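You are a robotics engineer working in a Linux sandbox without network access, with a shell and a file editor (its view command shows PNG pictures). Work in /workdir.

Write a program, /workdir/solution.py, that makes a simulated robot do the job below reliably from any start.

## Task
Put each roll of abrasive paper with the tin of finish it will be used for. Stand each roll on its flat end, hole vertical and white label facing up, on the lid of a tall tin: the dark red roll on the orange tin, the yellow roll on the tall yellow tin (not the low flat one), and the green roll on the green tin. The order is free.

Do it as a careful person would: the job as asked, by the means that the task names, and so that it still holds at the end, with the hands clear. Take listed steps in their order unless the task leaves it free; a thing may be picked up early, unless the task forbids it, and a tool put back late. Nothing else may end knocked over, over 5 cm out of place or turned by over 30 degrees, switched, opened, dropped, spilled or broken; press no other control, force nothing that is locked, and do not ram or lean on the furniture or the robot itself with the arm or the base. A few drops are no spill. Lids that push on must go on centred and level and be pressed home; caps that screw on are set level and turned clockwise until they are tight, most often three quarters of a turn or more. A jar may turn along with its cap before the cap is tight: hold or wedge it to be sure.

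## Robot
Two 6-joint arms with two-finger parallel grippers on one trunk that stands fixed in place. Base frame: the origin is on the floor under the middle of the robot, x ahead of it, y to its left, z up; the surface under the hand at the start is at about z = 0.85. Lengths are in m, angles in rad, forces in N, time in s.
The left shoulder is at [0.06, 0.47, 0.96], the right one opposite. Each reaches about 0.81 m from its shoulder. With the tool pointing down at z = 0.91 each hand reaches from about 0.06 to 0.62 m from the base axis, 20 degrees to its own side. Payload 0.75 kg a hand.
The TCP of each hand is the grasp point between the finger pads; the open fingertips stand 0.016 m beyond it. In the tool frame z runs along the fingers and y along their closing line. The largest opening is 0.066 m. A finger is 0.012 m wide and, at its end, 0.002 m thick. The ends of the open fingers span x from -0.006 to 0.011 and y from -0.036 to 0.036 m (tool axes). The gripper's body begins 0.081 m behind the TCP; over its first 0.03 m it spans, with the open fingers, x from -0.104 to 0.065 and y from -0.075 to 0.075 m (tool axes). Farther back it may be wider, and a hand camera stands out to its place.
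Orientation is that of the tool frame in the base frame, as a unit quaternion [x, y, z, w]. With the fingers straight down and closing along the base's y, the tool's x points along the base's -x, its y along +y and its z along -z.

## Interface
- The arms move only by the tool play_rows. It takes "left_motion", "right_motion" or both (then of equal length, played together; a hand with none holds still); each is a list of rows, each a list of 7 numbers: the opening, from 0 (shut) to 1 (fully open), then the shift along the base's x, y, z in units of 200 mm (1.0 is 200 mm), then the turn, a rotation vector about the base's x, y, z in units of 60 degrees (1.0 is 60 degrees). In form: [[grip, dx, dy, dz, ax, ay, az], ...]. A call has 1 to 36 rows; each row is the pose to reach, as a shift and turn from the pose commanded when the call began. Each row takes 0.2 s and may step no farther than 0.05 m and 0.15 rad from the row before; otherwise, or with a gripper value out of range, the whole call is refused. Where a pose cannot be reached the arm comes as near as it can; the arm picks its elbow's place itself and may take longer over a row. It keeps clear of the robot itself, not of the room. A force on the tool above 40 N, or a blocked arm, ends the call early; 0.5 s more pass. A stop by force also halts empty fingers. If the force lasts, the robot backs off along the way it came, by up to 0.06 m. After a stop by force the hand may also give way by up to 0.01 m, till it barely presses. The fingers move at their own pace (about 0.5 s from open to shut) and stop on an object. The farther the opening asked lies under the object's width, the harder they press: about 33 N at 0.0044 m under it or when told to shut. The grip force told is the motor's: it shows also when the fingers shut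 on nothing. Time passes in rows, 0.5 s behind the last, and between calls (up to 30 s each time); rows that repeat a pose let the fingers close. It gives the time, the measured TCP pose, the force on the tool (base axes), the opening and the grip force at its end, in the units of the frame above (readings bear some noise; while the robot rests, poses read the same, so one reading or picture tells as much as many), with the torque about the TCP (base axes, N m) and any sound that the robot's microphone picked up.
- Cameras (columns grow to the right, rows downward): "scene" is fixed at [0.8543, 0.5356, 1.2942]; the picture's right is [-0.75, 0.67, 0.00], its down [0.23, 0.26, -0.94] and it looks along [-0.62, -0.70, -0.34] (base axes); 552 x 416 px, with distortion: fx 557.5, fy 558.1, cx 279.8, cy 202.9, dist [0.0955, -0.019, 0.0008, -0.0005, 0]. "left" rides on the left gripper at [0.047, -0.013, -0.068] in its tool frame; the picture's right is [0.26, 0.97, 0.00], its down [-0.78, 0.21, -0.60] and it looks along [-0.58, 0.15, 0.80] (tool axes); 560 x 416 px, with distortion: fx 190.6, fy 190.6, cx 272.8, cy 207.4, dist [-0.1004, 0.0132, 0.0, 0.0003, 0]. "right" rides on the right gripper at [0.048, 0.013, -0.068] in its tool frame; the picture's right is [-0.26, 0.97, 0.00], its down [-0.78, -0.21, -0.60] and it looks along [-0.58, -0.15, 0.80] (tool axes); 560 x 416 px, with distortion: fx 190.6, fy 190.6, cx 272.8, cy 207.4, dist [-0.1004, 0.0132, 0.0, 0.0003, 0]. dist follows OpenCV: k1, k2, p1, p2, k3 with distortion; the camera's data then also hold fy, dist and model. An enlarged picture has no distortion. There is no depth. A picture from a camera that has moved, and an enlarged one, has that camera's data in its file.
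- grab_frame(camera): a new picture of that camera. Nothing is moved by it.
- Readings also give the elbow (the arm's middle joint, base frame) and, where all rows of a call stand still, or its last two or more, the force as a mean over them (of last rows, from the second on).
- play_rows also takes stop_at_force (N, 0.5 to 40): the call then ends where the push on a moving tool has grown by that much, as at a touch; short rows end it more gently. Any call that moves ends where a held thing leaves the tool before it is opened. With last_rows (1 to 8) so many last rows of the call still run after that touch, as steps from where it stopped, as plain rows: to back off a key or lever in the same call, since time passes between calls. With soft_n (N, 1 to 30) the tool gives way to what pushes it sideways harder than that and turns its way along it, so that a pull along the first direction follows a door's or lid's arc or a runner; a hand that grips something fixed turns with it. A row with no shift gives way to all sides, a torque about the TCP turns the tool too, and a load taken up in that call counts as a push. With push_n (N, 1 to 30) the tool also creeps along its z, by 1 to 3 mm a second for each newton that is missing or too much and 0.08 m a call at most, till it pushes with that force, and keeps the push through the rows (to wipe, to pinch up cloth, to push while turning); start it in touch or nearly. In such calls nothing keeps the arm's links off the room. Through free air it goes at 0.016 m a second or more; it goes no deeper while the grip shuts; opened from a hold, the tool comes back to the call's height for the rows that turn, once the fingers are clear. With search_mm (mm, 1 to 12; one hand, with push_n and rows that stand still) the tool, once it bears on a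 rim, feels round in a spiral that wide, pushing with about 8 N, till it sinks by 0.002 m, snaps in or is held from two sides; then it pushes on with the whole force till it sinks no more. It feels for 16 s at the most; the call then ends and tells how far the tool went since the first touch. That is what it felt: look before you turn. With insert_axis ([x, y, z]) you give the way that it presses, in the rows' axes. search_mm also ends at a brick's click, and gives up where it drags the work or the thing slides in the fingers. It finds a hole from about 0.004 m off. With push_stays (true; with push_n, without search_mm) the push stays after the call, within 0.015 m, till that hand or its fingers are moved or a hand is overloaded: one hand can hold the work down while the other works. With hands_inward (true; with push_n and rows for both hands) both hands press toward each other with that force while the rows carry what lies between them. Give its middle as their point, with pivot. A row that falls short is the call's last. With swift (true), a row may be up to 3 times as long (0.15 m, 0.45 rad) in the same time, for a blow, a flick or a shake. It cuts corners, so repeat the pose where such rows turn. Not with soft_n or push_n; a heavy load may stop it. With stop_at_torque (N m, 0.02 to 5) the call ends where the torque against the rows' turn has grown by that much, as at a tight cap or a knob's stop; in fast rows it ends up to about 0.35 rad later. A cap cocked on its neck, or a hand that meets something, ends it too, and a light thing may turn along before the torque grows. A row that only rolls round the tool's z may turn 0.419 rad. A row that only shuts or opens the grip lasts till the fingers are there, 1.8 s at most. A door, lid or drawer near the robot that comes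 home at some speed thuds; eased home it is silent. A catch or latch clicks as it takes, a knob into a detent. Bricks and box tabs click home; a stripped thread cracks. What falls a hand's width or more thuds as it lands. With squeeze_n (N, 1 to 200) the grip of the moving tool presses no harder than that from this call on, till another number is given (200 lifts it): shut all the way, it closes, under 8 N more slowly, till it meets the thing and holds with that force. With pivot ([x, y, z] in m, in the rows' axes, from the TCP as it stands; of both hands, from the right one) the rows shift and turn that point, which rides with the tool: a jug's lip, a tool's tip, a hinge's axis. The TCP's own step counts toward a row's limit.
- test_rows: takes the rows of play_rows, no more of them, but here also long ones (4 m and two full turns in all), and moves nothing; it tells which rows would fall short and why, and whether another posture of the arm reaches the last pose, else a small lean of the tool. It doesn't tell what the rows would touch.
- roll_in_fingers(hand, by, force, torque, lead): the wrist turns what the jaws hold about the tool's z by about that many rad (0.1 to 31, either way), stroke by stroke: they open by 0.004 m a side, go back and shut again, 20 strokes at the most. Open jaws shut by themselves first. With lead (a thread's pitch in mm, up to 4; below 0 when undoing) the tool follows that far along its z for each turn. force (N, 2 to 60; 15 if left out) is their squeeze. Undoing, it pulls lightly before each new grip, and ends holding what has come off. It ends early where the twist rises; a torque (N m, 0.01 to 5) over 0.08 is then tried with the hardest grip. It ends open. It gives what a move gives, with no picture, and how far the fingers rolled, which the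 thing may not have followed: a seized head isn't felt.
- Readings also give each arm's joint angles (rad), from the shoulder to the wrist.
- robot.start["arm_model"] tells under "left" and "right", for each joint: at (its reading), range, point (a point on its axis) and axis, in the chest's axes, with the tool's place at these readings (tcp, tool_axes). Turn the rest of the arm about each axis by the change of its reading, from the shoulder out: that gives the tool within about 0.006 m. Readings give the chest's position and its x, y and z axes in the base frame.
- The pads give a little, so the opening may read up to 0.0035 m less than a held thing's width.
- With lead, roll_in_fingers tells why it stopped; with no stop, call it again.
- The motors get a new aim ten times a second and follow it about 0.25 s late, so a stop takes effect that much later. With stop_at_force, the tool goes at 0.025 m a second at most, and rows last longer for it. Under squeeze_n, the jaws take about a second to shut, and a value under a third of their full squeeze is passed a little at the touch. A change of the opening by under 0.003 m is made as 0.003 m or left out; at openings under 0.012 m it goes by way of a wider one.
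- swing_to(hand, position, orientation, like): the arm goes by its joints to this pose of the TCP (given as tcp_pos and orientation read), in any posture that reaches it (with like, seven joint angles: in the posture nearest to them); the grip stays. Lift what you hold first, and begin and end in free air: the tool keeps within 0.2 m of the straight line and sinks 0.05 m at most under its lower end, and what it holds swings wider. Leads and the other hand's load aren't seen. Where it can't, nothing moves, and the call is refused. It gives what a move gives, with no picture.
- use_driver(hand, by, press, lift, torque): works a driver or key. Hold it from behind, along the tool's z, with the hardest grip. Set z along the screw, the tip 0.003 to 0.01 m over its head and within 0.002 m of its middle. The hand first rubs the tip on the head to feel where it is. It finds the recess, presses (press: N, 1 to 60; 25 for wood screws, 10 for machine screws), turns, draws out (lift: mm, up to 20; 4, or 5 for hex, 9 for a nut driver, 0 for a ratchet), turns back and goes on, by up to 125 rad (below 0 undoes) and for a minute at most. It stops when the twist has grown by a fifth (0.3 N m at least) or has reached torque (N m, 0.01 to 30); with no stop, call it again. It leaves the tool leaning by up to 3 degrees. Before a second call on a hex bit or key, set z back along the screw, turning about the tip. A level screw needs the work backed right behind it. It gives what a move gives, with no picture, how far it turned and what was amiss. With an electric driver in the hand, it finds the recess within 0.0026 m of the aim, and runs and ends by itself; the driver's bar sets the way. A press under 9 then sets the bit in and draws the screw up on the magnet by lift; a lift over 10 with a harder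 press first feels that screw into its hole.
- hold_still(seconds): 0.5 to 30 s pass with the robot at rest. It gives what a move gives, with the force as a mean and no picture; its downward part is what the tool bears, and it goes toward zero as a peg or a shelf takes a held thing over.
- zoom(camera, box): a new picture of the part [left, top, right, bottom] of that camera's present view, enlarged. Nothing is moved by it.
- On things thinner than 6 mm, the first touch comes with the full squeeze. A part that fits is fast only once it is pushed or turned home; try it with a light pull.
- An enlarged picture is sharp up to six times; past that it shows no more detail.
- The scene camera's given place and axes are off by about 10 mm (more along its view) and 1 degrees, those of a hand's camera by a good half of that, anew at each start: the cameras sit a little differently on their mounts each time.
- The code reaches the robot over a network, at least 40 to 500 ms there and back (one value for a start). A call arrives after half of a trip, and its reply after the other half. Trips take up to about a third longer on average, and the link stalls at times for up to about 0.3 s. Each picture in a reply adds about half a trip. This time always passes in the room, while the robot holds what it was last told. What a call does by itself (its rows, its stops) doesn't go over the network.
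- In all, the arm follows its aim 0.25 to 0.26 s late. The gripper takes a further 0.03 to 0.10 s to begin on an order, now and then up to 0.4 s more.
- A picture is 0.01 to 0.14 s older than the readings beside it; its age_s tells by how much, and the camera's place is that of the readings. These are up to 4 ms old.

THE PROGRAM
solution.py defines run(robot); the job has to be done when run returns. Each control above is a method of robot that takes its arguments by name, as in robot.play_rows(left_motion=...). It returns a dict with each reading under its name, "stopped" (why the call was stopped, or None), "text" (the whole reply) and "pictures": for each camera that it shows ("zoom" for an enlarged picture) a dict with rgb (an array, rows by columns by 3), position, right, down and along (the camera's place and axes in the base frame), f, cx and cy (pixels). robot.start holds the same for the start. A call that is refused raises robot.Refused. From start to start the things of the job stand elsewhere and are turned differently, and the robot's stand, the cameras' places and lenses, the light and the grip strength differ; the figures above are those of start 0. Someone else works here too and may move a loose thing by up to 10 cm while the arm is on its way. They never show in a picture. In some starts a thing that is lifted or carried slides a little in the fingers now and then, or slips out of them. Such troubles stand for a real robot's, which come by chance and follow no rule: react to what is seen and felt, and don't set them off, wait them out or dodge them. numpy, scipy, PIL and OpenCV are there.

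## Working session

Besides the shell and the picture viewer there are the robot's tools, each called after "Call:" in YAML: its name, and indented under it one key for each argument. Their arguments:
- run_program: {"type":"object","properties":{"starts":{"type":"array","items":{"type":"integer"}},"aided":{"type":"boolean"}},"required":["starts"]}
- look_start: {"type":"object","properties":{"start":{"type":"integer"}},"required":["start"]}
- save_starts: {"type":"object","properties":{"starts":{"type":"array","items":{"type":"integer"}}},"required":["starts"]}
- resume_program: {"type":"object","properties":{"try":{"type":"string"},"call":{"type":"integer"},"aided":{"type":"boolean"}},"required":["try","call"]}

Start 0 reads:
time_s: 0.0
left_tcp_pos: [0.2769, 0.0874, 1.1224]
left_orientation: [0.001, 1.0, 0.006, -0.003]
left_ft_force: [0.3, 0.3, -0.1]
left_wrist_torque: [-0.02, -0.02, 0.03]
left_width: 0.0659
left_gripper_force: 0.0
left_joint angles: [1.054, 0.354, 0.0, 0.871, 0.0, 1.929, 1.052]
left_elbow: [0.1392, 0.3309, 1.2209]
right_tcp_pos: [0.3138, -0.1648, 1.0925]
right_orientation: [-0.001, 1.0, -0.005, -0.004]
right_ft_force: [-0.1, 0.2, 0.3]
right_wrist_torque: [0.02, -0.04, -0.01]
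right_width: 0.0659
right_gripper_force: 0.0
right_joint angles: [0.878, 0.147, 0.0, 1.278, 0.0, 1.731, 0.874]
right_elbow: [0.1249, -0.391, 1.2479]
chest position: [0.0002, 0.0, 0.96]
chest axes: [[1.0, -0.0002, 0.0], [0.0002, 1.0, 0.0], [0.0, 0.0, 1.0]]
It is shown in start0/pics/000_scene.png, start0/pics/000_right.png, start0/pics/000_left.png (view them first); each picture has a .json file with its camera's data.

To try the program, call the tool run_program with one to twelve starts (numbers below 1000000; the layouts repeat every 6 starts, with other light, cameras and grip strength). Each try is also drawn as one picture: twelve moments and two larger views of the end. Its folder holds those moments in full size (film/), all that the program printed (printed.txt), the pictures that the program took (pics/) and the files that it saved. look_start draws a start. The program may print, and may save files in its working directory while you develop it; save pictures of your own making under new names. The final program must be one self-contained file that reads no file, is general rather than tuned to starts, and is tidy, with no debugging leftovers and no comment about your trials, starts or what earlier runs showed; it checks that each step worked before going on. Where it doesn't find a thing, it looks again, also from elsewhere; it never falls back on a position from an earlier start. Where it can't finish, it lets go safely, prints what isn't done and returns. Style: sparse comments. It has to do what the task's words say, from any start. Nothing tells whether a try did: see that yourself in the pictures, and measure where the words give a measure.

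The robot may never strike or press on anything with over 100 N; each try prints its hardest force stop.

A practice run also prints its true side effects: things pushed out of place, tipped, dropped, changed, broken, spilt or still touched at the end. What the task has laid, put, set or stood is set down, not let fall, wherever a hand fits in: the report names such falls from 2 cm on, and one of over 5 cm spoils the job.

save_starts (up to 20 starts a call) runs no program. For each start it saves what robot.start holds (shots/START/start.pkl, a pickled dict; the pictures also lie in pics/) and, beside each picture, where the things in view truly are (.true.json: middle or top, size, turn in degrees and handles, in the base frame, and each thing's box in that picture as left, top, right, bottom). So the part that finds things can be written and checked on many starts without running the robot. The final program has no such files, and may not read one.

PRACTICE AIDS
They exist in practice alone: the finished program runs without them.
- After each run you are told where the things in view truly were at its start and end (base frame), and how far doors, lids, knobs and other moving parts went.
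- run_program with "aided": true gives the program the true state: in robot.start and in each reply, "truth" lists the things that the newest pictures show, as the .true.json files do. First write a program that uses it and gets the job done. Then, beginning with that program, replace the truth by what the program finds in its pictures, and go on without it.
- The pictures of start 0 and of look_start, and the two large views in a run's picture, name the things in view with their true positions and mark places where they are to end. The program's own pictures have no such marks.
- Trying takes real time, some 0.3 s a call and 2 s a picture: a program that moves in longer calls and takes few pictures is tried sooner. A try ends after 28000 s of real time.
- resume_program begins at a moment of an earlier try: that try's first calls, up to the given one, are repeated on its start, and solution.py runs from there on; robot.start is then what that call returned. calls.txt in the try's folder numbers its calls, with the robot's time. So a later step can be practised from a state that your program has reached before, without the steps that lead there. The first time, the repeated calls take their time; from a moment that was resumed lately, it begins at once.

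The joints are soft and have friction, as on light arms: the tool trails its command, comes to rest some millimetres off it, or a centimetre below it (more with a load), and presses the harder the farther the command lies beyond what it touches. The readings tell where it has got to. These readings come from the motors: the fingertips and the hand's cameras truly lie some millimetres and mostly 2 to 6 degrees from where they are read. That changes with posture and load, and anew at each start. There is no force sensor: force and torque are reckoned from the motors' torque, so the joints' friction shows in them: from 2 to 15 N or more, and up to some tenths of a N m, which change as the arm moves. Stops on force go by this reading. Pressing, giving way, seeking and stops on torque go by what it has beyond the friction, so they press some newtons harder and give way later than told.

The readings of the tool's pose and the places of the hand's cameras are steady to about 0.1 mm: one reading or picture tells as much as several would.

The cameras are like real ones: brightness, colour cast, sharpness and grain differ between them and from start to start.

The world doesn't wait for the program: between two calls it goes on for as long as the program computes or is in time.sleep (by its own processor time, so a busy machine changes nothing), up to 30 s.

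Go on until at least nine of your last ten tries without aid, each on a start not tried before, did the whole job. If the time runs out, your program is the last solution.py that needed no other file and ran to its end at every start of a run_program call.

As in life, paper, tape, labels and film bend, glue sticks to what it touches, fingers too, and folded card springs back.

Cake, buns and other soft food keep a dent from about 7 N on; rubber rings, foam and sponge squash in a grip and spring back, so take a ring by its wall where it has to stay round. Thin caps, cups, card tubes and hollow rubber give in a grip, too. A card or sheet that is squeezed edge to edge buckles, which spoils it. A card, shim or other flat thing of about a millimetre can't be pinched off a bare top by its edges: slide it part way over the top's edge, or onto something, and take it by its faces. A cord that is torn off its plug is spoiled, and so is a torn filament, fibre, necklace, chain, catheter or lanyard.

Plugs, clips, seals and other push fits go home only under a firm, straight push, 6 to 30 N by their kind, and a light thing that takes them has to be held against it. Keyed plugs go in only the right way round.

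```bash
cd /workdir; ls -laR . | head -50; cat start0/pics/*.json; nproc; free -g; python3 -c "import cv2, scipy, numpy; print(cv2.__version__, scipy.__version__, numpy.__version__)"
```

```text
.:
total 16
drwxr-xr-x  4 agent agent 4096 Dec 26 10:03 .
drwxr-xr-x 22 root  root  4096 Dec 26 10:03 ..
drwxr-xr-x  2 agent agent 4096 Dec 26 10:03 pics
drwxr-xr-x  3 agent agent 4096 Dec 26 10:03 start0

./pics:
total 8
drwxr-xr-x 2 agent agent 4096 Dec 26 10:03 .
drwxr-xr-x 4 agent agent 4096 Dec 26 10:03 ..

./start0:
total 12
drwxr-xr-x 3 agent agent 4096 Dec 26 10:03 .
drwxr-xr-x 4 agent agent 4096 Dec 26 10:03 ..
drwxr-xr-x 2 agent agent 4096 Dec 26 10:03 pics

./start0/pics:
total 980
drwxr-xr-x 2 agent agent   4096 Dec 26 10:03 .
drwxr-xr-x 3 agent agent   4096 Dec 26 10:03 ..
-rw-r--r-- 1 agent agent    270 Jan  1  1970 000_left.json
-rw-r--r-- 1 agent agent 317114 Jan  1  1970 000_left.png
-rw-r--r-- 1 agent agent    275 Jan  1  1970 000_right.json
-rw-r--r-- 1 agent agent 340117 Jan  1  1970 000_right.png
-rw-r--r-- 1 agent agent    275 Jan  1  1970 000_scene.json
-rw-r--r-- 1 agent agent 317974 Jan  1  1970 000_scene.png
{"position": [0.23, 0.0736, 1.1896], "right": [-0.2536, 0.9672, 0.0132], "down": [0.779, 0.1961, 0.5956], "along": [0.5735, 0.1613, -0.8031], "f": 190.6, "cx": 272.8, "cy": 207.4, "fy": 190.6, "dist": [-0.1004, 0.0132, 0.0, 0.0003, 0], "model": "radial", "age_s": 0.031}{"position": [0.2664, -0.1517, 1.1609], "right": [0.2552, 0.9668, -0.0107], "down": [0.7796, -0.1991, 0.5937], "along": [0.572, -0.1599, -0.8046], "f": 190.6, "cx": 272.8, "cy": 207.4, "fy": 190.6, "dist": [-0.1004, 0.0132, 0.0, 0.0003, 0], "model": "radial", "age_s": 0.046}{"position": [0.8543, 0.5356, 1.2942], "right": [-0.7461, 0.6659, 0.0], "down": [0.2295, 0.2572, -0.9387], "along":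 [-0.625, -0.7003, -0.3447], "f": 557.5, "cx": 279.8, "cy": 202.9, "fy": 558.1, "dist": [0.0955, -0.019, 0.0008, -0.0005, 0], "model": "radial", "age_s": 0.026}2
               total        used        free      shared  buff/cache   available
Mem:               3           0           3           0           0           3
Swap:              0           0           0
4.12.0 1.16.1 2.3.5
```

View /workdir/start0/pics/000_scene.png

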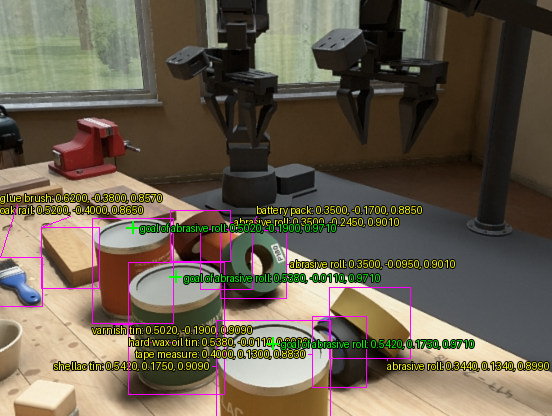

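View /workdir/start0/pics/000_left.png

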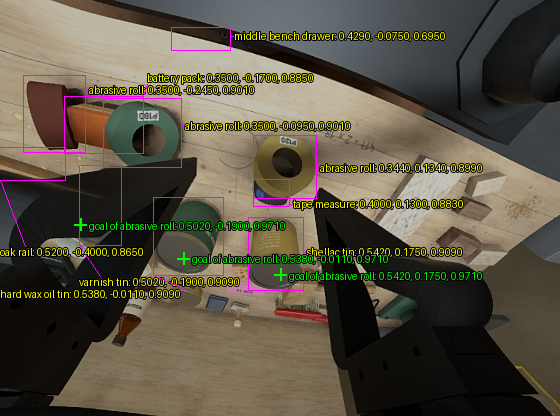

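View /workdir/start0/pics/000_right.png

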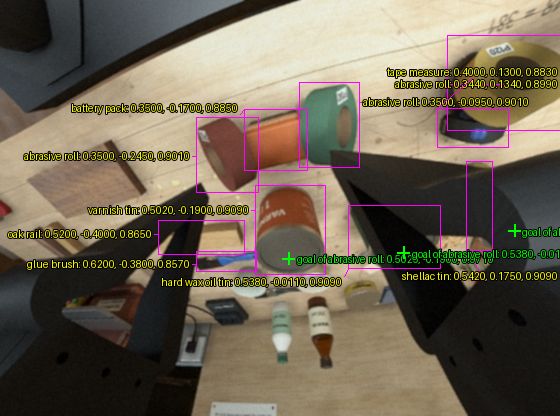

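Call:
save_starts:
  starts: [0,1,2,3,4,5,6,7,8,9,10,11,12,13,14,15,16,17]

```text
shots/0: start.pkl, pics/000_scene.true.json, pics/000_right.true.json, pics/000_left.true.json
shots/1: start.pkl, pics/000_scene.true.json, pics/000_right.true.json, pics/000_left.true.json
shots/2: start.pkl, pics/000_scene.true.json, pics/000_right.true.json, pics/000_left.true.json
shots/3: start.pkl, pics/000_scene.true.json, pics/000_right.true.json, pics/000_left.true.json
shots/4: start.pkl, pics/000_scene.true.json, pics/000_right.true.json, pics/000_left.true.json
shots/5: start.pkl, pics/000_scene.true.json, pics/000_right.true.json, pics/000_left.true.json
shots/6: start.pkl, pics/000_scene.true.json, pics/000_right.true.json, pics/000_left.true.json
shots/7: start.pkl, pics/000_scene.true.json, pics/000_right.true.json, pics/000_left.true.json
shots/8: start.pkl, pics/000_scene.true.json, pics/000_right.true.json, pics/000_left.true.json
shots/9: start.pkl, pics/000_scene.true.json, pics/000_right.true.json, pics/000_left.true.json
shots/10: start.pkl, pics/000_scene.true.json, pics/000_right.true.json, pics/000_left.true.json
shots/11: start.pkl, pics/000_scene.true.json, pics/000_right.true.json, pics/000_left.true.json
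shots/12: start.pkl, pics/000_scene.true.json, pics/000_right.true.json, pics/000_left.true.json
shots/13: start.pkl, pics/000_scene.true.json, pics/000_right.true.json, pics/000_left.true.json
shots/14: start.pkl, pics/000_scene.true.json, pics/000_right.true.json, pics/000_left.true.json
shots/15: start.pkl, pics/000_scene.true.json, pics/000_right.true.json, pics/000_left.true.json
shots/16: start.pkl, pics/000_scene.true.json, pics/000_right.true.json, pics/000_left.true.json
shots/17: start.pkl, pics/000_scene.true.json, pics/000_right.true.json, pics/000_left.true.json
```

Call:
look_start:
  start: 1

```text
time_s: 0.0
left_tcp_pos: [0.3036, 0.1835, 1.1207]
left_orientation: [0.0, 1.0, 0.004, -0.004]
left_ft_force: [0.3, 0.5, 0.7]
left_wrist_torque: [-0.02, -0.04, -0.03]
left_width: 0.0659
left_gripper_force: 0.2
left_joint angles: [0.866, 0.087, 0.0, 1.258, 0.002, 1.808, 0.866]
left_elbow: [0.116, 0.405, 1.2539]
right_tcp_pos: [0.2728, -0.098, 1.0917]
right_orientation: [0.0, 1.0, -0.005, -0.003]
right_ft_force: [0.0, 0.0, -0.2]
right_wrist_torque: [-0.02, 0.03, 0.03]
right_width: 0.0659
right_gripper_force: 0.1
right_joint angles: [1.051, 0.267, 0.0, 1.108, 0.0, 1.777, 1.049]
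right_elbow: [0.1279, -0.3512, 1.2339]
chest position: [0.0001, -0.0001, 0.9599]
chest axes: [[1.0, -0.0002, 0.0], [0.0002, 1.0, 0.0], [0.0, 0.0, 1.0]]
pictures: runs/002_start1/pics/000_scene.png, runs/002_start1/pics/000_right.png, runs/002_start1/pics/000_left.png
```

```bash
cd /workdir; ls -R shots/0 runs; cat shots/0/pics/000_scene.true.json; echo; python3 -c "
import pickle,pprint
d=pickle.load(open('shots/0/start.pkl','rb'))
for k,v in d.items():
    if k=='pictures':
        for c,p in v.items(): print(c,{a:(b if a!='rgb' else b.shape) for a,b in p.items()})
    else: print(k,':',v)
"
```

```text
runs:
002_start1

runs/002_start1:
pics

runs/002_start1/pics:
000_left.json
000_left.png
000_right.json
000_right.png
000_scene.json
000_scene.png

shots/0:
pics
start.pkl

shots/0/pics:
000_left.json
000_left.png
000_left.true.json
000_right.json
000_right.png
000_right.true.json
000_scene.json
000_scene.png
000_scene.true.json
{"time_s": 0.0, "things": [{"name": "abrasive roll", "centre": [0.35, -0.245, 0.901], "size": [0.1, 0.1, 0.036], "yaw": -90.0, "tilt": 53, "foot_top_z": [0.85, 0.952], "box": [170, 210, 230, 261]}, {"name": "varnish tin", "centre": [0.502, -0.19, 0.909], "size": [0.11, 0.11, 0.118], "yaw": -56.0, "tilt": 0, "foot_top_z": [0.85, 0.968], "box": [92, 218, 173, 323]}, {"name": "abrasive roll", "centre": [0.344, 0.134, 0.899], "size": [0.1, 0.1, 0.036], "yaw": -89.0, "tilt": 49, "foot_top_z": [0.843, 0.955], "box": [329, 287, 410, 358]}, {"name": "shellac tin", "centre": [0.542, 0.175, 0.909], "size": [0.11, 0.11, 0.118], "yaw": 67.0, "tilt": 0, "foot_top_z": [0.85, 0.968], "box": [216, 320, 330, 417]}, {"name": "abrasive roll", "centre": [0.35, -0.095, 0.901], "size": [0.1, 0.1, 0.036], "yaw": -90.0, "tilt": 53, "foot_top_z": [0.85, 0.952], "box":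 [220, 230, 286, 298]}, {"name": "hard wax oil tin", "centre": [0.538, -0.011, 0.909], "size": [0.11, 0.11, 0.118], "yaw": -168.0, "tilt": 0, "foot_top_z": [0.85, 0.968], "box": [128, 262, 224, 394]}, {"name": "battery pack", "centre": [0.35, -0.17, 0.885], "size": [0.076, 0.056, 0.07], "yaw": -90.0, "tilt": 0, "foot_top_z": [0.85, 0.92], "box": [200, 229, 252, 289]}, {"name": "tape measure", "centre": [0.4, 0.13, 0.883], "size": [0.072, 0.032, 0.067], "yaw": -90.0, "tilt": 0, "foot_top_z": [0.85, 0.917], "box": [312, 316, 366, 387]}, {"name": "oak rail", "centre": [0.52, -0.4, 0.865], "size": [0.2, 0.05, 0.03], "yaw": -97.0, "tilt": 0, "foot_top_z": [0.85, 0.88], "box": [41, 227, 99, 288]}, {"name": "middle bench drawer", "centre": [0.429, -0.075, 0.695], "handles": [[0.194, -0.075, 0.725]], "moves": "slides", "axis": [-1.0, 0.0, 0.0], "now": 0.0, "shut_open": [0.0, 0.36]}, {"name": "glue brush", "centre": [0.62, -0.38, 0.857], "size": [0.176, 0.041, 0.013], "yaw": -90.0, "tilt": 0, "foot_top_z": [0.85, 0.863], "handles": [[0.62, -0.329, 0.856]], "box": [-7, 257, 42, 306]}]}
stopped : None
text : time_s: 0.0
left_tcp_pos: [0.2769, 0.0874, 1.1224]
left_orientation: [0.001, 1.0, 0.006, -0.003]
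left_ft_force: [0.3, 0.3, -0.1]
left_wrist_torque: [-0.02, -0.02, 0.03]
left_width: 0.0659
left_gripper_force: 0.0
left_joint angles: [1.054, 0.354, 0.0, 0.871, 0.0, 1.929, 1.052]
left_elbow: [0.1392, 0.3309, 1.2209]
right_tcp_pos: [0.3138, -0.1648, 1.0925]
right_orientation: [-0.001, 1.0, -0.005, -0.004]
right_ft_force: [-0.1, 0.2, 0.3]
right_wrist_torque: [0.02, -0.04, -0.01]
right_width: 0.0659
right_gripper_force: 0.0
right_joint angles: [0.878, 0.147, 0.0, 1.278, 0.0, 1.731, 0.874]
right_elbow: [0.1249, -0.391, 1.2479]
chest position: [0.0002, 0.0, 0.96]
chest axes: [[1.0, -0.0002, 0.0], [0.0002, 1.0, 0.0], [0.0, 0.0, 1.0]]
time_s : 0.0
left_tcp_pos : [0.2769, 0.0874, 1.1224]
left_orientation : [0.001, 1.0, 0.006, -0.003]
left_ft_force : [0.3, 0.3, -0.1]
left_wrist_torque : [-0.02, -0.02, 0.03]
left_width : 0.0659
left_gripper_force : 0.0
left_joint angles : [1.054, 0.354, 0.0, 0.871, 0.0, 1.929, 1.052]
left_elbow : [0.1392, 0.3309, 1.2209]
right_tcp_pos : [0.3138, -0.1648, 1.0925]
right_orientation : [-0.001, 1.0, -0.005, -0.004]
right_ft_force : [-0.1, 0.2, 0.3]
right_wrist_torque : [0.02, -0.04, -0.01]
right_width : 0.0659
right_gripper_force : 0.0
right_joint angles : [0.878, 0.147, 0.0, 1.278, 0.0, 1.731, 0.874]
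right_elbow : [0.1249, -0.391, 1.2479]
chest position : [0.0002, 0.0, 0.96]
chest axes : [[1.0, -0.0002, 0.0], [0.0002, 1.0, 0.0], [0.0, 0.0, 1.0]]
scene {'position': array([0.8543, 0.5356, 1.2942]), 'right': array([-0.7461,  0.6659,  0.    ]), 'down': array([ 0.2295,  0.2572, -0.9387]), 'along': array([-0.625 , -0.7003, -0.3447]), 'f': 557.5, 'cx': 279.8, 'cy': 202.9, 'fy': 558.1, 'dist': array([ 0.0955, -0.019 ,  0.0008, -0.0005,  0.    ]), 'model': 'radial', 'age_s': 0.026, 'rgb': (416, 552, 3)}
right {'position': array([ 0.2664, -0.1517,  1.1609]), 'right': array([ 0.2552,  0.9668, -0.0107]), 'down': array([ 0.7796, -0.1991,  0.5937]), 'along': array([ 0.572 , -0.1599, -0.8046]), 'f': 190.6, 'cx': 272.8, 'cy': 207.4, 'fy': 190.6, 'dist': array([-0.1004,  0.0132,  0.    ,  0.0003,  0.    ]), 'model': 'radial', 'age_s': 0.046, 'rgb': (416, 560, 3)}
left {'position': array([0.23  , 0.0736, 1.1896]), 'right': array([-0.2536,  0.9672,  0.0132]), 'down': array([0.779 , 0.1961, 0.5956]), 'along': array([ 0.5735,  0.1613, -0.8031]), 'f': 190.6, 'cx': 272.8, 'cy': 207.4, 'fy': 190.6, 'dist': array([-0.1004,  0.0132,  0.    ,  0.0003,  0.    ]), 'model': 'radial', 'age_s': 0.031, 'rgb': (416, 560, 3)}
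arm_model : {'left': {'at': [1.05505, 0.35465, 0.0, 0.87127, 0.0, 1.92929, 1.05243], 'range': [[-3.05433, 3.05433], [-1.81514, 1.22173], [0.0, 0.0], [0.03491, 3.10669], [-3.05433, 3.05433], [-1.8326, 2.19911], [-3.05433, 3.05433]], 'point': [[0.06, 0.47, -0.0481], [0.06, 0.47, 0.0], [0.06, 0.47, 0.0], [0.1389, 0.3308, 0.2606], [0.2318, 0.167, 0.3282], [0.2782, 0.0852, 0.362], [0.2775, 0.0864, 0.2573]], 'axis': [[0.0, 0.0, -1.0], [0.8699, 0.4932, 0.0], [0.0, 0.0, 0.0], [0.8699, 0.4932, 0.0], [-0.4642, 0.8187, -0.338], [0.8699, 0.4932, 0.0], [0.0068, -0.0119, 0.9999]], 'slides': [False, False, False, False, False, False, False], 'tcp': [0.2769, 0.0876, 0.1623], 'tool_axes': [[-1.0, 0.0017, 0.006], [0.0018, 0.9999, 0.0119], [-0.006, 0.0119, -0.9999]]}, 'right': {'at': [0.87773, 0.14608, 0.0, 1.27723, -0.00017, 1.73119, 0.87511], 'range': [[-3.05433, 3.05433], [-1.81514, 1.22173], [0.0, 0.0], [0.03491, 3.10669], [-3.05433, 3.05433], [-1.8326, 2.19911], [-3.05433, 3.05433]], 'point': [[0.06, -0.47, -0.048], [0.06, -0.47, 0.0], [0.06, -0.47, 0.0], [0.1255, -0.3911, 0.2881], [0.2519, -0.2389, 0.3175], [0.3151, -0.1628, 0.3323], [0.3143, -0.1639, 0.2275]], 'axis': [[0.0, 0.0, 1.0], [-0.7693, 0.6389, 0.0], [0.0, 0.0, 0.0], [-0.7693, 0.6389, 0.0], [0.632, 0.7609, 0.147], [-0.7692, 0.639, -0.0001], [-0.0081, -0.01, -0.9999]], 'slides': [False, False, False, False, False, False, False], 'tcp': [0.3136, -0.1648, 0.1325], 'tool_axes': [[-1.0, -0.0017, 0.0073], [-0.0018, 0.9999, -0.01], [-0.0073, -0.01, -0.9999]]}}
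```

```bash
cd /workdir; python3 -c "
import json
for s in range(18):
    seen={}
    for c in ['scene','left','right']:
        d=json.load(open(f'shots/{s}/pics/000_{c}.true.json'))
        L=d if isinstance(d,list) else d.get('things',d)
        for t in L:
            t=dict(t); t.pop('box',None)
            seen[json.dumps(t)]=1
    if s<7:
        print('---',s)
        for k in sorted(seen): print(k)
"
```

```text
--- 0
{"name": "abrasive roll", "centre": [0.344, 0.134, 0.899], "size": [0.1, 0.1, 0.036], "yaw": -89.0, "tilt": 49, "foot_top_z": [0.843, 0.955]}
{"name": "abrasive roll", "centre": [0.35, -0.095, 0.901], "size": [0.1, 0.1, 0.036], "yaw": -90.0, "tilt": 53, "foot_top_z": [0.85, 0.952]}
{"name": "abrasive roll", "centre": [0.35, -0.245, 0.901], "size": [0.1, 0.1, 0.036], "yaw": -90.0, "tilt": 53, "foot_top_z": [0.85, 0.952]}
{"name": "battery pack", "centre": [0.35, -0.17, 0.885], "size": [0.076, 0.056, 0.07], "yaw": -90.0, "tilt": 0, "foot_top_z": [0.85, 0.92]}
{"name": "glue brush", "centre": [0.62, -0.38, 0.857], "size": [0.176, 0.041, 0.013], "yaw": -90.0, "tilt": 0, "foot_top_z": [0.85, 0.863], "handles": [[0.62, -0.329, 0.856]]}
{"name": "hard wax oil tin", "centre": [0.538, -0.011, 0.909], "size": [0.11, 0.11, 0.118], "yaw": -168.0, "tilt": 0, "foot_top_z": [0.85, 0.968]}
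{"name": "middle bench drawer", "centre": [0.429, -0.075, 0.695], "handles": [[0.194, -0.075, 0.725]], "moves": "slides", "axis": [-1.0, 0.0, 0.0], "now": 0.0, "shut_open": [0.0, 0.36]}
{"name": "oak rail", "centre": [0.52, -0.4, 0.865], "size": [0.2, 0.05, 0.03], "yaw": -97.0, "tilt": 0, "foot_top_z": [0.85, 0.88]}
{"name": "shellac tin", "centre": [0.542, 0.175, 0.909], "size": [0.11, 0.11, 0.118], "yaw": 67.0, "tilt": 0, "foot_top_z": [0.85, 0.968]}
{"name": "tape measure", "centre": [0.4, 0.13, 0.883], "size": [0.072, 0.032, 0.067], "yaw": -90.0, "tilt": 0, "foot_top_z": [0.85, 0.917]}
{"name": "varnish tin", "centre": [0.502, -0.19, 0.909], "size": [0.11, 0.11, 0.118], "yaw": -56.0, "tilt": 0, "foot_top_z": [0.85, 0.968]}
--- 1
{"name": "abrasive roll", "centre": [0.394, 0.234, 0.899], "size": [0.1, 0.1, 0.036], "yaw": -89.0, "tilt": 49, "foot_top_z": [0.843, 0.955]}
{"name": "abrasive roll", "centre": [0.4, -0.145, 0.901], "size": [0.1, 0.1, 0.036], "yaw": -90.0, "tilt": 53, "foot_top_z": [0.85, 0.952]}
{"name": "abrasive roll", "centre": [0.4, 0.005, 0.901], "size": [0.1, 0.1, 0.036], "yaw": -90.0, "tilt": 53, "foot_top_z": [0.85, 0.952]}
{"name": "battery pack", "centre": [0.4, -0.07, 0.885], "size": [0.076, 0.056, 0.07], "yaw": -90.0, "tilt": 0, "foot_top_z": [0.85, 0.92]}
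{"name": "hard wax oil tin", "centre": [0.579, 0.075, 0.909], "size": [0.11, 0.11, 0.118], "yaw": 32.0, "tilt": 0, "foot_top_z": [0.85, 0.968]}
{"name": "oak rail", "centre": [0.57, -0.3, 0.865], "size": [0.2, 0.05, 0.03], "yaw": -97.0, "tilt": 0, "foot_top_z": [0.85, 0.88]}
{"name": "shellac tin", "centre": [0.553, 0.286, 0.909], "size": [0.11, 0.11, 0.118], "yaw": -172.0, "tilt": 0, "foot_top_z": [0.85, 0.968]}
{"name": "tape measure", "centre": [0.45, 0.23, 0.883], "size": [0.072, 0.032, 0.067], "yaw": -90.0, "tilt": 0, "foot_top_z": [0.85, 0.917]}
{"name": "varnish tin", "centre": [0.557, -0.126, 0.909], "size": [0.11, 0.11, 0.118], "yaw": -86.0, "tilt": 0, "foot_top_z": [0.85, 0.968]}
{"name": "walnut board", "centre": [0.38, -0.47, 0.861], "size": [0.24, 0.11, 0.022], "yaw": -90.0, "tilt": 0, "foot_top_z": [0.85, 0.872]}
--- 2
{"name": "abrasive roll", "centre": [0.344, 0.134, 0.899], "size": [0.1, 0.1, 0.036], "yaw": -89.0, "tilt": 49, "foot_top_z": [0.843, 0.955]}
{"name": "abrasive roll", "centre": [0.35, -0.095, 0.901], "size": [0.1, 0.1, 0.036], "yaw": -90.0, "tilt": 53, "foot_top_z": [0.85, 0.952]}
{"name": "abrasive roll", "centre": [0.35, -0.245, 0.901], "size": [0.1, 0.1, 0.036], "yaw": -90.0, "tilt": 53, "foot_top_z": [0.85, 0.952]}
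{"name": "ash board", "centre": [0.38, 0.45, 0.86], "size": [0.24, 0.11, 0.02], "yaw": 0.0, "tilt": 0, "foot_top_z": [0.85, 0.87]}
{"name": "battery pack", "centre": [0.35, -0.17, 0.885], "size": [0.076, 0.056, 0.07], "yaw": -90.0, "tilt": 0, "foot_top_z": [0.85, 0.92]}
{"name": "glue brush", "centre": [0.62, -0.38, 0.857], "size": [0.176, 0.041, 0.013], "yaw": -90.0, "tilt": 0, "foot_top_z": [0.85, 0.863], "handles": [[0.62, -0.329, 0.856]]}
{"name": "hard wax oil tin", "centre": [0.502, -0.012, 0.909], "size": [0.11, 0.11, 0.118], "yaw": -171.0, "tilt": 0, "foot_top_z": [0.85, 0.968]}
{"name": "middle bench drawer", "centre": [0.429, -0.075, 0.695], "handles": [[0.194, -0.075, 0.725]], "moves": "slides", "axis": [-1.0, 0.0, 0.0], "now": 0.0, "shut_open": [0.0, 0.36]}
{"name": "oak rail", "centre": [0.52, -0.4, 0.865], "size": [0.2, 0.05, 0.03], "yaw": -97.0, "tilt": 0, "foot_top_z": [0.85, 0.88]}
{"name": "right dowel", "centre": [0.57, 0.36, 0.898], "moves": "slides", "axis": [0.0, 0.0, -1.0], "now": 0.0, "shut_open": [0.0, 0.014]}
{"name": "shellac tin", "centre": [0.533, 0.162, 0.909], "size": [0.11, 0.11, 0.118], "yaw": -70.0, "tilt": 0, "foot_top_z": [0.85, 0.968]}
{"name": "tape measure", "centre": [0.4, 0.13, 0.883], "size": [0.072, 0.032, 0.067], "yaw": -90.0, "tilt": 0, "foot_top_z": [0.85, 0.917]}
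{"name": "varnish tin", "centre": [0.583, -0.201, 0.909], "size": [0.11, 0.11, 0.118], "yaw": 4.0, "tilt": 0, "foot_top_z": [0.85, 0.968]}
--- 3
{"name": "abrasive roll", "centre": [0.394, 0.184, 0.899], "size": [0.1, 0.1, 0.036], "yaw": -89.0, "tilt": 49, "foot_top_z": [0.843, 0.955]}
{"name": "abrasive roll", "centre": [0.4, -0.045, 0.901], "size": [0.1, 0.1, 0.036], "yaw": -90.0, "tilt": 53, "foot_top_z": [0.85, 0.952]}
{"name": "abrasive roll", "centre": [0.4, -0.195, 0.901], "size": [0.1, 0.1, 0.036], "yaw": -90.0, "tilt": 53, "foot_top_z": [0.85, 0.952]}
{"name": "battery pack", "centre": [0.4, -0.12, 0.885], "size": [0.076, 0.056, 0.07], "yaw": -90.0, "tilt": 0, "foot_top_z": [0.85, 0.92]}
{"name": "hard wax oil tin", "centre": [0.628, 0.025, 0.909], "size": [0.11, 0.11, 0.118], "yaw": -179.0, "tilt": 0, "foot_top_z": [0.85, 0.968]}
{"name": "oak rail", "centre": [0.57, -0.35, 0.865], "size": [0.2, 0.05, 0.03], "yaw": -97.0, "tilt": 0, "foot_top_z": [0.85, 0.88]}
{"name": "shellac tin", "centre": [0.546, 0.261, 0.909], "size": [0.11, 0.11, 0.118], "yaw": -102.0, "tilt": 0, "foot_top_z": [0.85, 0.968]}
{"name": "tape measure", "centre": [0.45, 0.18, 0.883], "size": [0.072, 0.032, 0.067], "yaw": -90.0, "tilt": 0, "foot_top_z": [0.85, 0.917]}
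{"name": "varnish tin", "centre": [0.599, -0.148, 0.909], "size": [0.11, 0.11, 0.118], "yaw": -126.0, "tilt": 0, "foot_top_z": [0.85, 0.968]}
--- 4
{"name": "abrasive roll", "centre": [0.344, 0.134, 0.899], "size": [0.1, 0.1, 0.036], "yaw": -89.0, "tilt": 49, "foot_top_z": [0.843, 0.955]}
{"name": "abrasive roll", "centre": [0.35, -0.095, 0.901], "size": [0.1, 0.1, 0.036], "yaw": -90.0, "tilt": 53, "foot_top_z": [0.85, 0.952]}
{"name": "abrasive roll", "centre": [0.35, -0.245, 0.901], "size": [0.1, 0.1, 0.036], "yaw": -90.0, "tilt": 53, "foot_top_z": [0.85, 0.952]}
{"name": "ash board", "centre": [0.38, 0.45, 0.86], "size": [0.24, 0.11, 0.02], "yaw": 0.0, "tilt": 0, "foot_top_z": [0.85, 0.87]}
{"name": "battery pack", "centre": [0.35, -0.17, 0.885], "size": [0.076, 0.056, 0.07], "yaw": -90.0, "tilt": 0, "foot_top_z": [0.85, 0.92]}
{"name": "glue brush", "centre": [0.62, -0.38, 0.857], "size": [0.176, 0.041, 0.013], "yaw": -90.0, "tilt": 0, "foot_top_z": [0.85, 0.863], "handles": [[0.62, -0.329, 0.856]]}
{"name": "hard wax oil tin", "centre": [0.49, -0.031, 0.909], "size": [0.11, 0.11, 0.118], "yaw": -60.0, "tilt": 0, "foot_top_z": [0.85, 0.968]}
{"name": "middle bench drawer", "centre": [0.429, -0.075, 0.695], "handles": [[0.194, -0.075, 0.725]], "moves": "slides", "axis": [-1.0, 0.0, 0.0], "now": 0.0, "shut_open": [0.0, 0.36]}
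{"name": "oak rail", "centre": [0.52, -0.4, 0.865], "size": [0.2, 0.05, 0.03], "yaw": -97.0, "tilt": 0, "foot_top_z": [0.85, 0.88]}
{"name": "right dowel", "centre": [0.57, 0.36, 0.898], "moves": "slides", "axis": [0.0, 0.0, -1.0], "now": 0.0, "shut_open": [0.0, 0.014]}
{"name": "shellac tin", "centre": [0.523, 0.168, 0.909], "size": [0.11, 0.11, 0.118], "yaw": -144.0, "tilt": 0, "foot_top_z": [0.85, 0.968]}
{"name": "tape measure", "centre": [0.4, 0.13, 0.883], "size": [0.072, 0.032, 0.067], "yaw": -90.0, "tilt": 0, "foot_top_z": [0.85, 0.917]}
{"name": "varnish tin", "centre": [0.496, -0.206, 0.909], "size": [0.11, 0.11, 0.118], "yaw": 120.0, "tilt": 0, "foot_top_z": [0.85, 0.968]}
--- 5
{"name": "abrasive roll", "centre": [0.394, 0.134, 0.899], "size": [0.1, 0.1, 0.036], "yaw": -89.0, "tilt": 49, "foot_top_z": [0.843, 0.955]}
{"name": "abrasive roll", "centre": [0.4, -0.095, 0.901], "size": [0.1, 0.1, 0.036], "yaw": -90.0, "tilt": 53, "foot_top_z": [0.85, 0.952]}
{"name": "abrasive roll", "centre": [0.4, -0.245, 0.901], "size": [0.1, 0.1, 0.036], "yaw": -90.0, "tilt": 53, "foot_top_z": [0.85, 0.952]}
{"name": "ash board", "centre": [0.43, 0.45, 0.86], "size": [0.24, 0.11, 0.02], "yaw": 0.0, "tilt": 0, "foot_top_z": [0.85, 0.87]}
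{"name": "battery pack", "centre": [0.4, -0.17, 0.885], "size": [0.076, 0.056, 0.07], "yaw": -90.0, "tilt": 0, "foot_top_z": [0.85, 0.92]}
{"name": "hard wax oil tin", "centre": [0.538, -0.031, 0.909], "size": [0.11, 0.11, 0.118], "yaw": -120.0, "tilt": 0, "foot_top_z": [0.85, 0.968]}
{"name": "middle bench drawer", "centre": [0.479, -0.075, 0.695], "handles": [[0.244, -0.075, 0.725]], "moves": "slides", "axis": [-1.0, 0.0, 0.0], "now": 0.0, "shut_open": [0.0, 0.36]}
{"name": "oak rail", "centre": [0.57, -0.4, 0.865], "size": [0.2, 0.05, 0.03], "yaw": -97.0, "tilt": 0, "foot_top_z": [0.85, 0.88]}
{"name": "shellac tin", "centre": [0.563, 0.204, 0.909], "size": [0.11, 0.11, 0.118], "yaw": 151.0, "tilt": 0, "foot_top_z": [0.85, 0.968]}
{"name": "tape measure", "centre": [0.45, 0.13, 0.883], "size": [0.072, 0.032, 0.067], "yaw": -90.0, "tilt": 0, "foot_top_z": [0.85, 0.917]}
{"name": "varnish tin", "centre": [0.551, -0.212, 0.909], "size": [0.11, 0.11, 0.118], "yaw": -99.0, "tilt": 0, "foot_top_z": [0.85, 0.968]}
--- 6
{"name": "abrasive roll", "centre": [0.344, 0.134, 0.899], "size": [0.1, 0.1, 0.036], "yaw": -89.0, "tilt": 49, "foot_top_z": [0.843, 0.955]}
{"name": "abrasive roll", "centre": [0.35, -0.095, 0.901], "size": [0.1, 0.1, 0.036], "yaw": -90.0, "tilt": 53, "foot_top_z": [0.85, 0.952]}
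{"name": "abrasive roll", "centre": [0.35, -0.245, 0.901], "size": [0.1, 0.1, 0.036], "yaw": -90.0, "tilt": 53, "foot_top_z": [0.85, 0.952]}
{"name": "ash board", "centre": [0.38, 0.45, 0.86], "size": [0.24, 0.11, 0.02], "yaw": 0.0, "tilt": 0, "foot_top_z": [0.85, 0.87]}
{"name": "battery pack", "centre": [0.35, -0.17, 0.885], "size": [0.076, 0.056, 0.07], "yaw": -90.0, "tilt": 0, "foot_top_z": [0.85, 0.92]}
{"name": "glue brush", "centre": [0.62, -0.38, 0.857], "size": [0.176, 0.041, 0.013], "yaw": -90.0, "tilt": 0, "foot_top_z": [0.85, 0.863], "handles": [[0.62, -0.329, 0.856]]}
{"name": "hard wax oil tin", "centre": [0.538, -0.011, 0.909], "size": [0.11, 0.11, 0.118], "yaw": -168.0, "tilt": 0, "foot_top_z": [0.85, 0.968]}
{"name": "middle bench drawer", "centre": [0.429, -0.075, 0.695], "handles": [[0.194, -0.075, 0.725]], "moves": "slides", "axis": [-1.0, 0.0, 0.0], "now": 0.0, "shut_open": [0.0, 0.36]}
{"name": "oak rail", "centre": [0.52, -0.4, 0.865], "size": [0.2, 0.05, 0.03], "yaw": -97.0, "tilt": 0, "foot_top_z": [0.85, 0.88]}
{"name": "shellac tin", "centre": [0.542, 0.175, 0.909], "size": [0.11, 0.11, 0.118], "yaw": 67.0, "tilt": 0, "foot_top_z": [0.85, 0.968]}
{"name": "tape measure", "centre": [0.4, 0.13, 0.883], "size": [0.072, 0.032, 0.067], "yaw": -90.0, "tilt": 0, "foot_top_z": [0.85, 0.917]}
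{"name": "varnish tin", "centre": [0.502, -0.19, 0.909], "size": [0.11, 0.11, 0.118], "yaw": -56.0, "tilt": 0, "foot_top_z": [0.85, 0.968]}
{"name": "walnut board", "centre": [0.33, -0.57, 0.861], "size": [0.24, 0.11, 0.022], "yaw": -90.0, "tilt": 0, "foot_top_z": [0.85, 0.872]}
```

```bash
cd /workdir; mkdir -p view; python3 -c "
import pickle,numpy as np,cv2
def sheet(ss,name):
    rows=[]
    for s in ss:
        d=pickle.load(open(f'shots/{s}/start.pkl','rb'))
        rows.append(np.hstack([d['pictures'][c]['rgb'] for c in ['scene','left','right']]))
    cv2.imwrite(name,np.vstack(rows)[:,:,::-1])
sheet([0,1,2],'view/a.png');sheet([3,4,5],'view/b.png')
"
```

```text
(no output)
```

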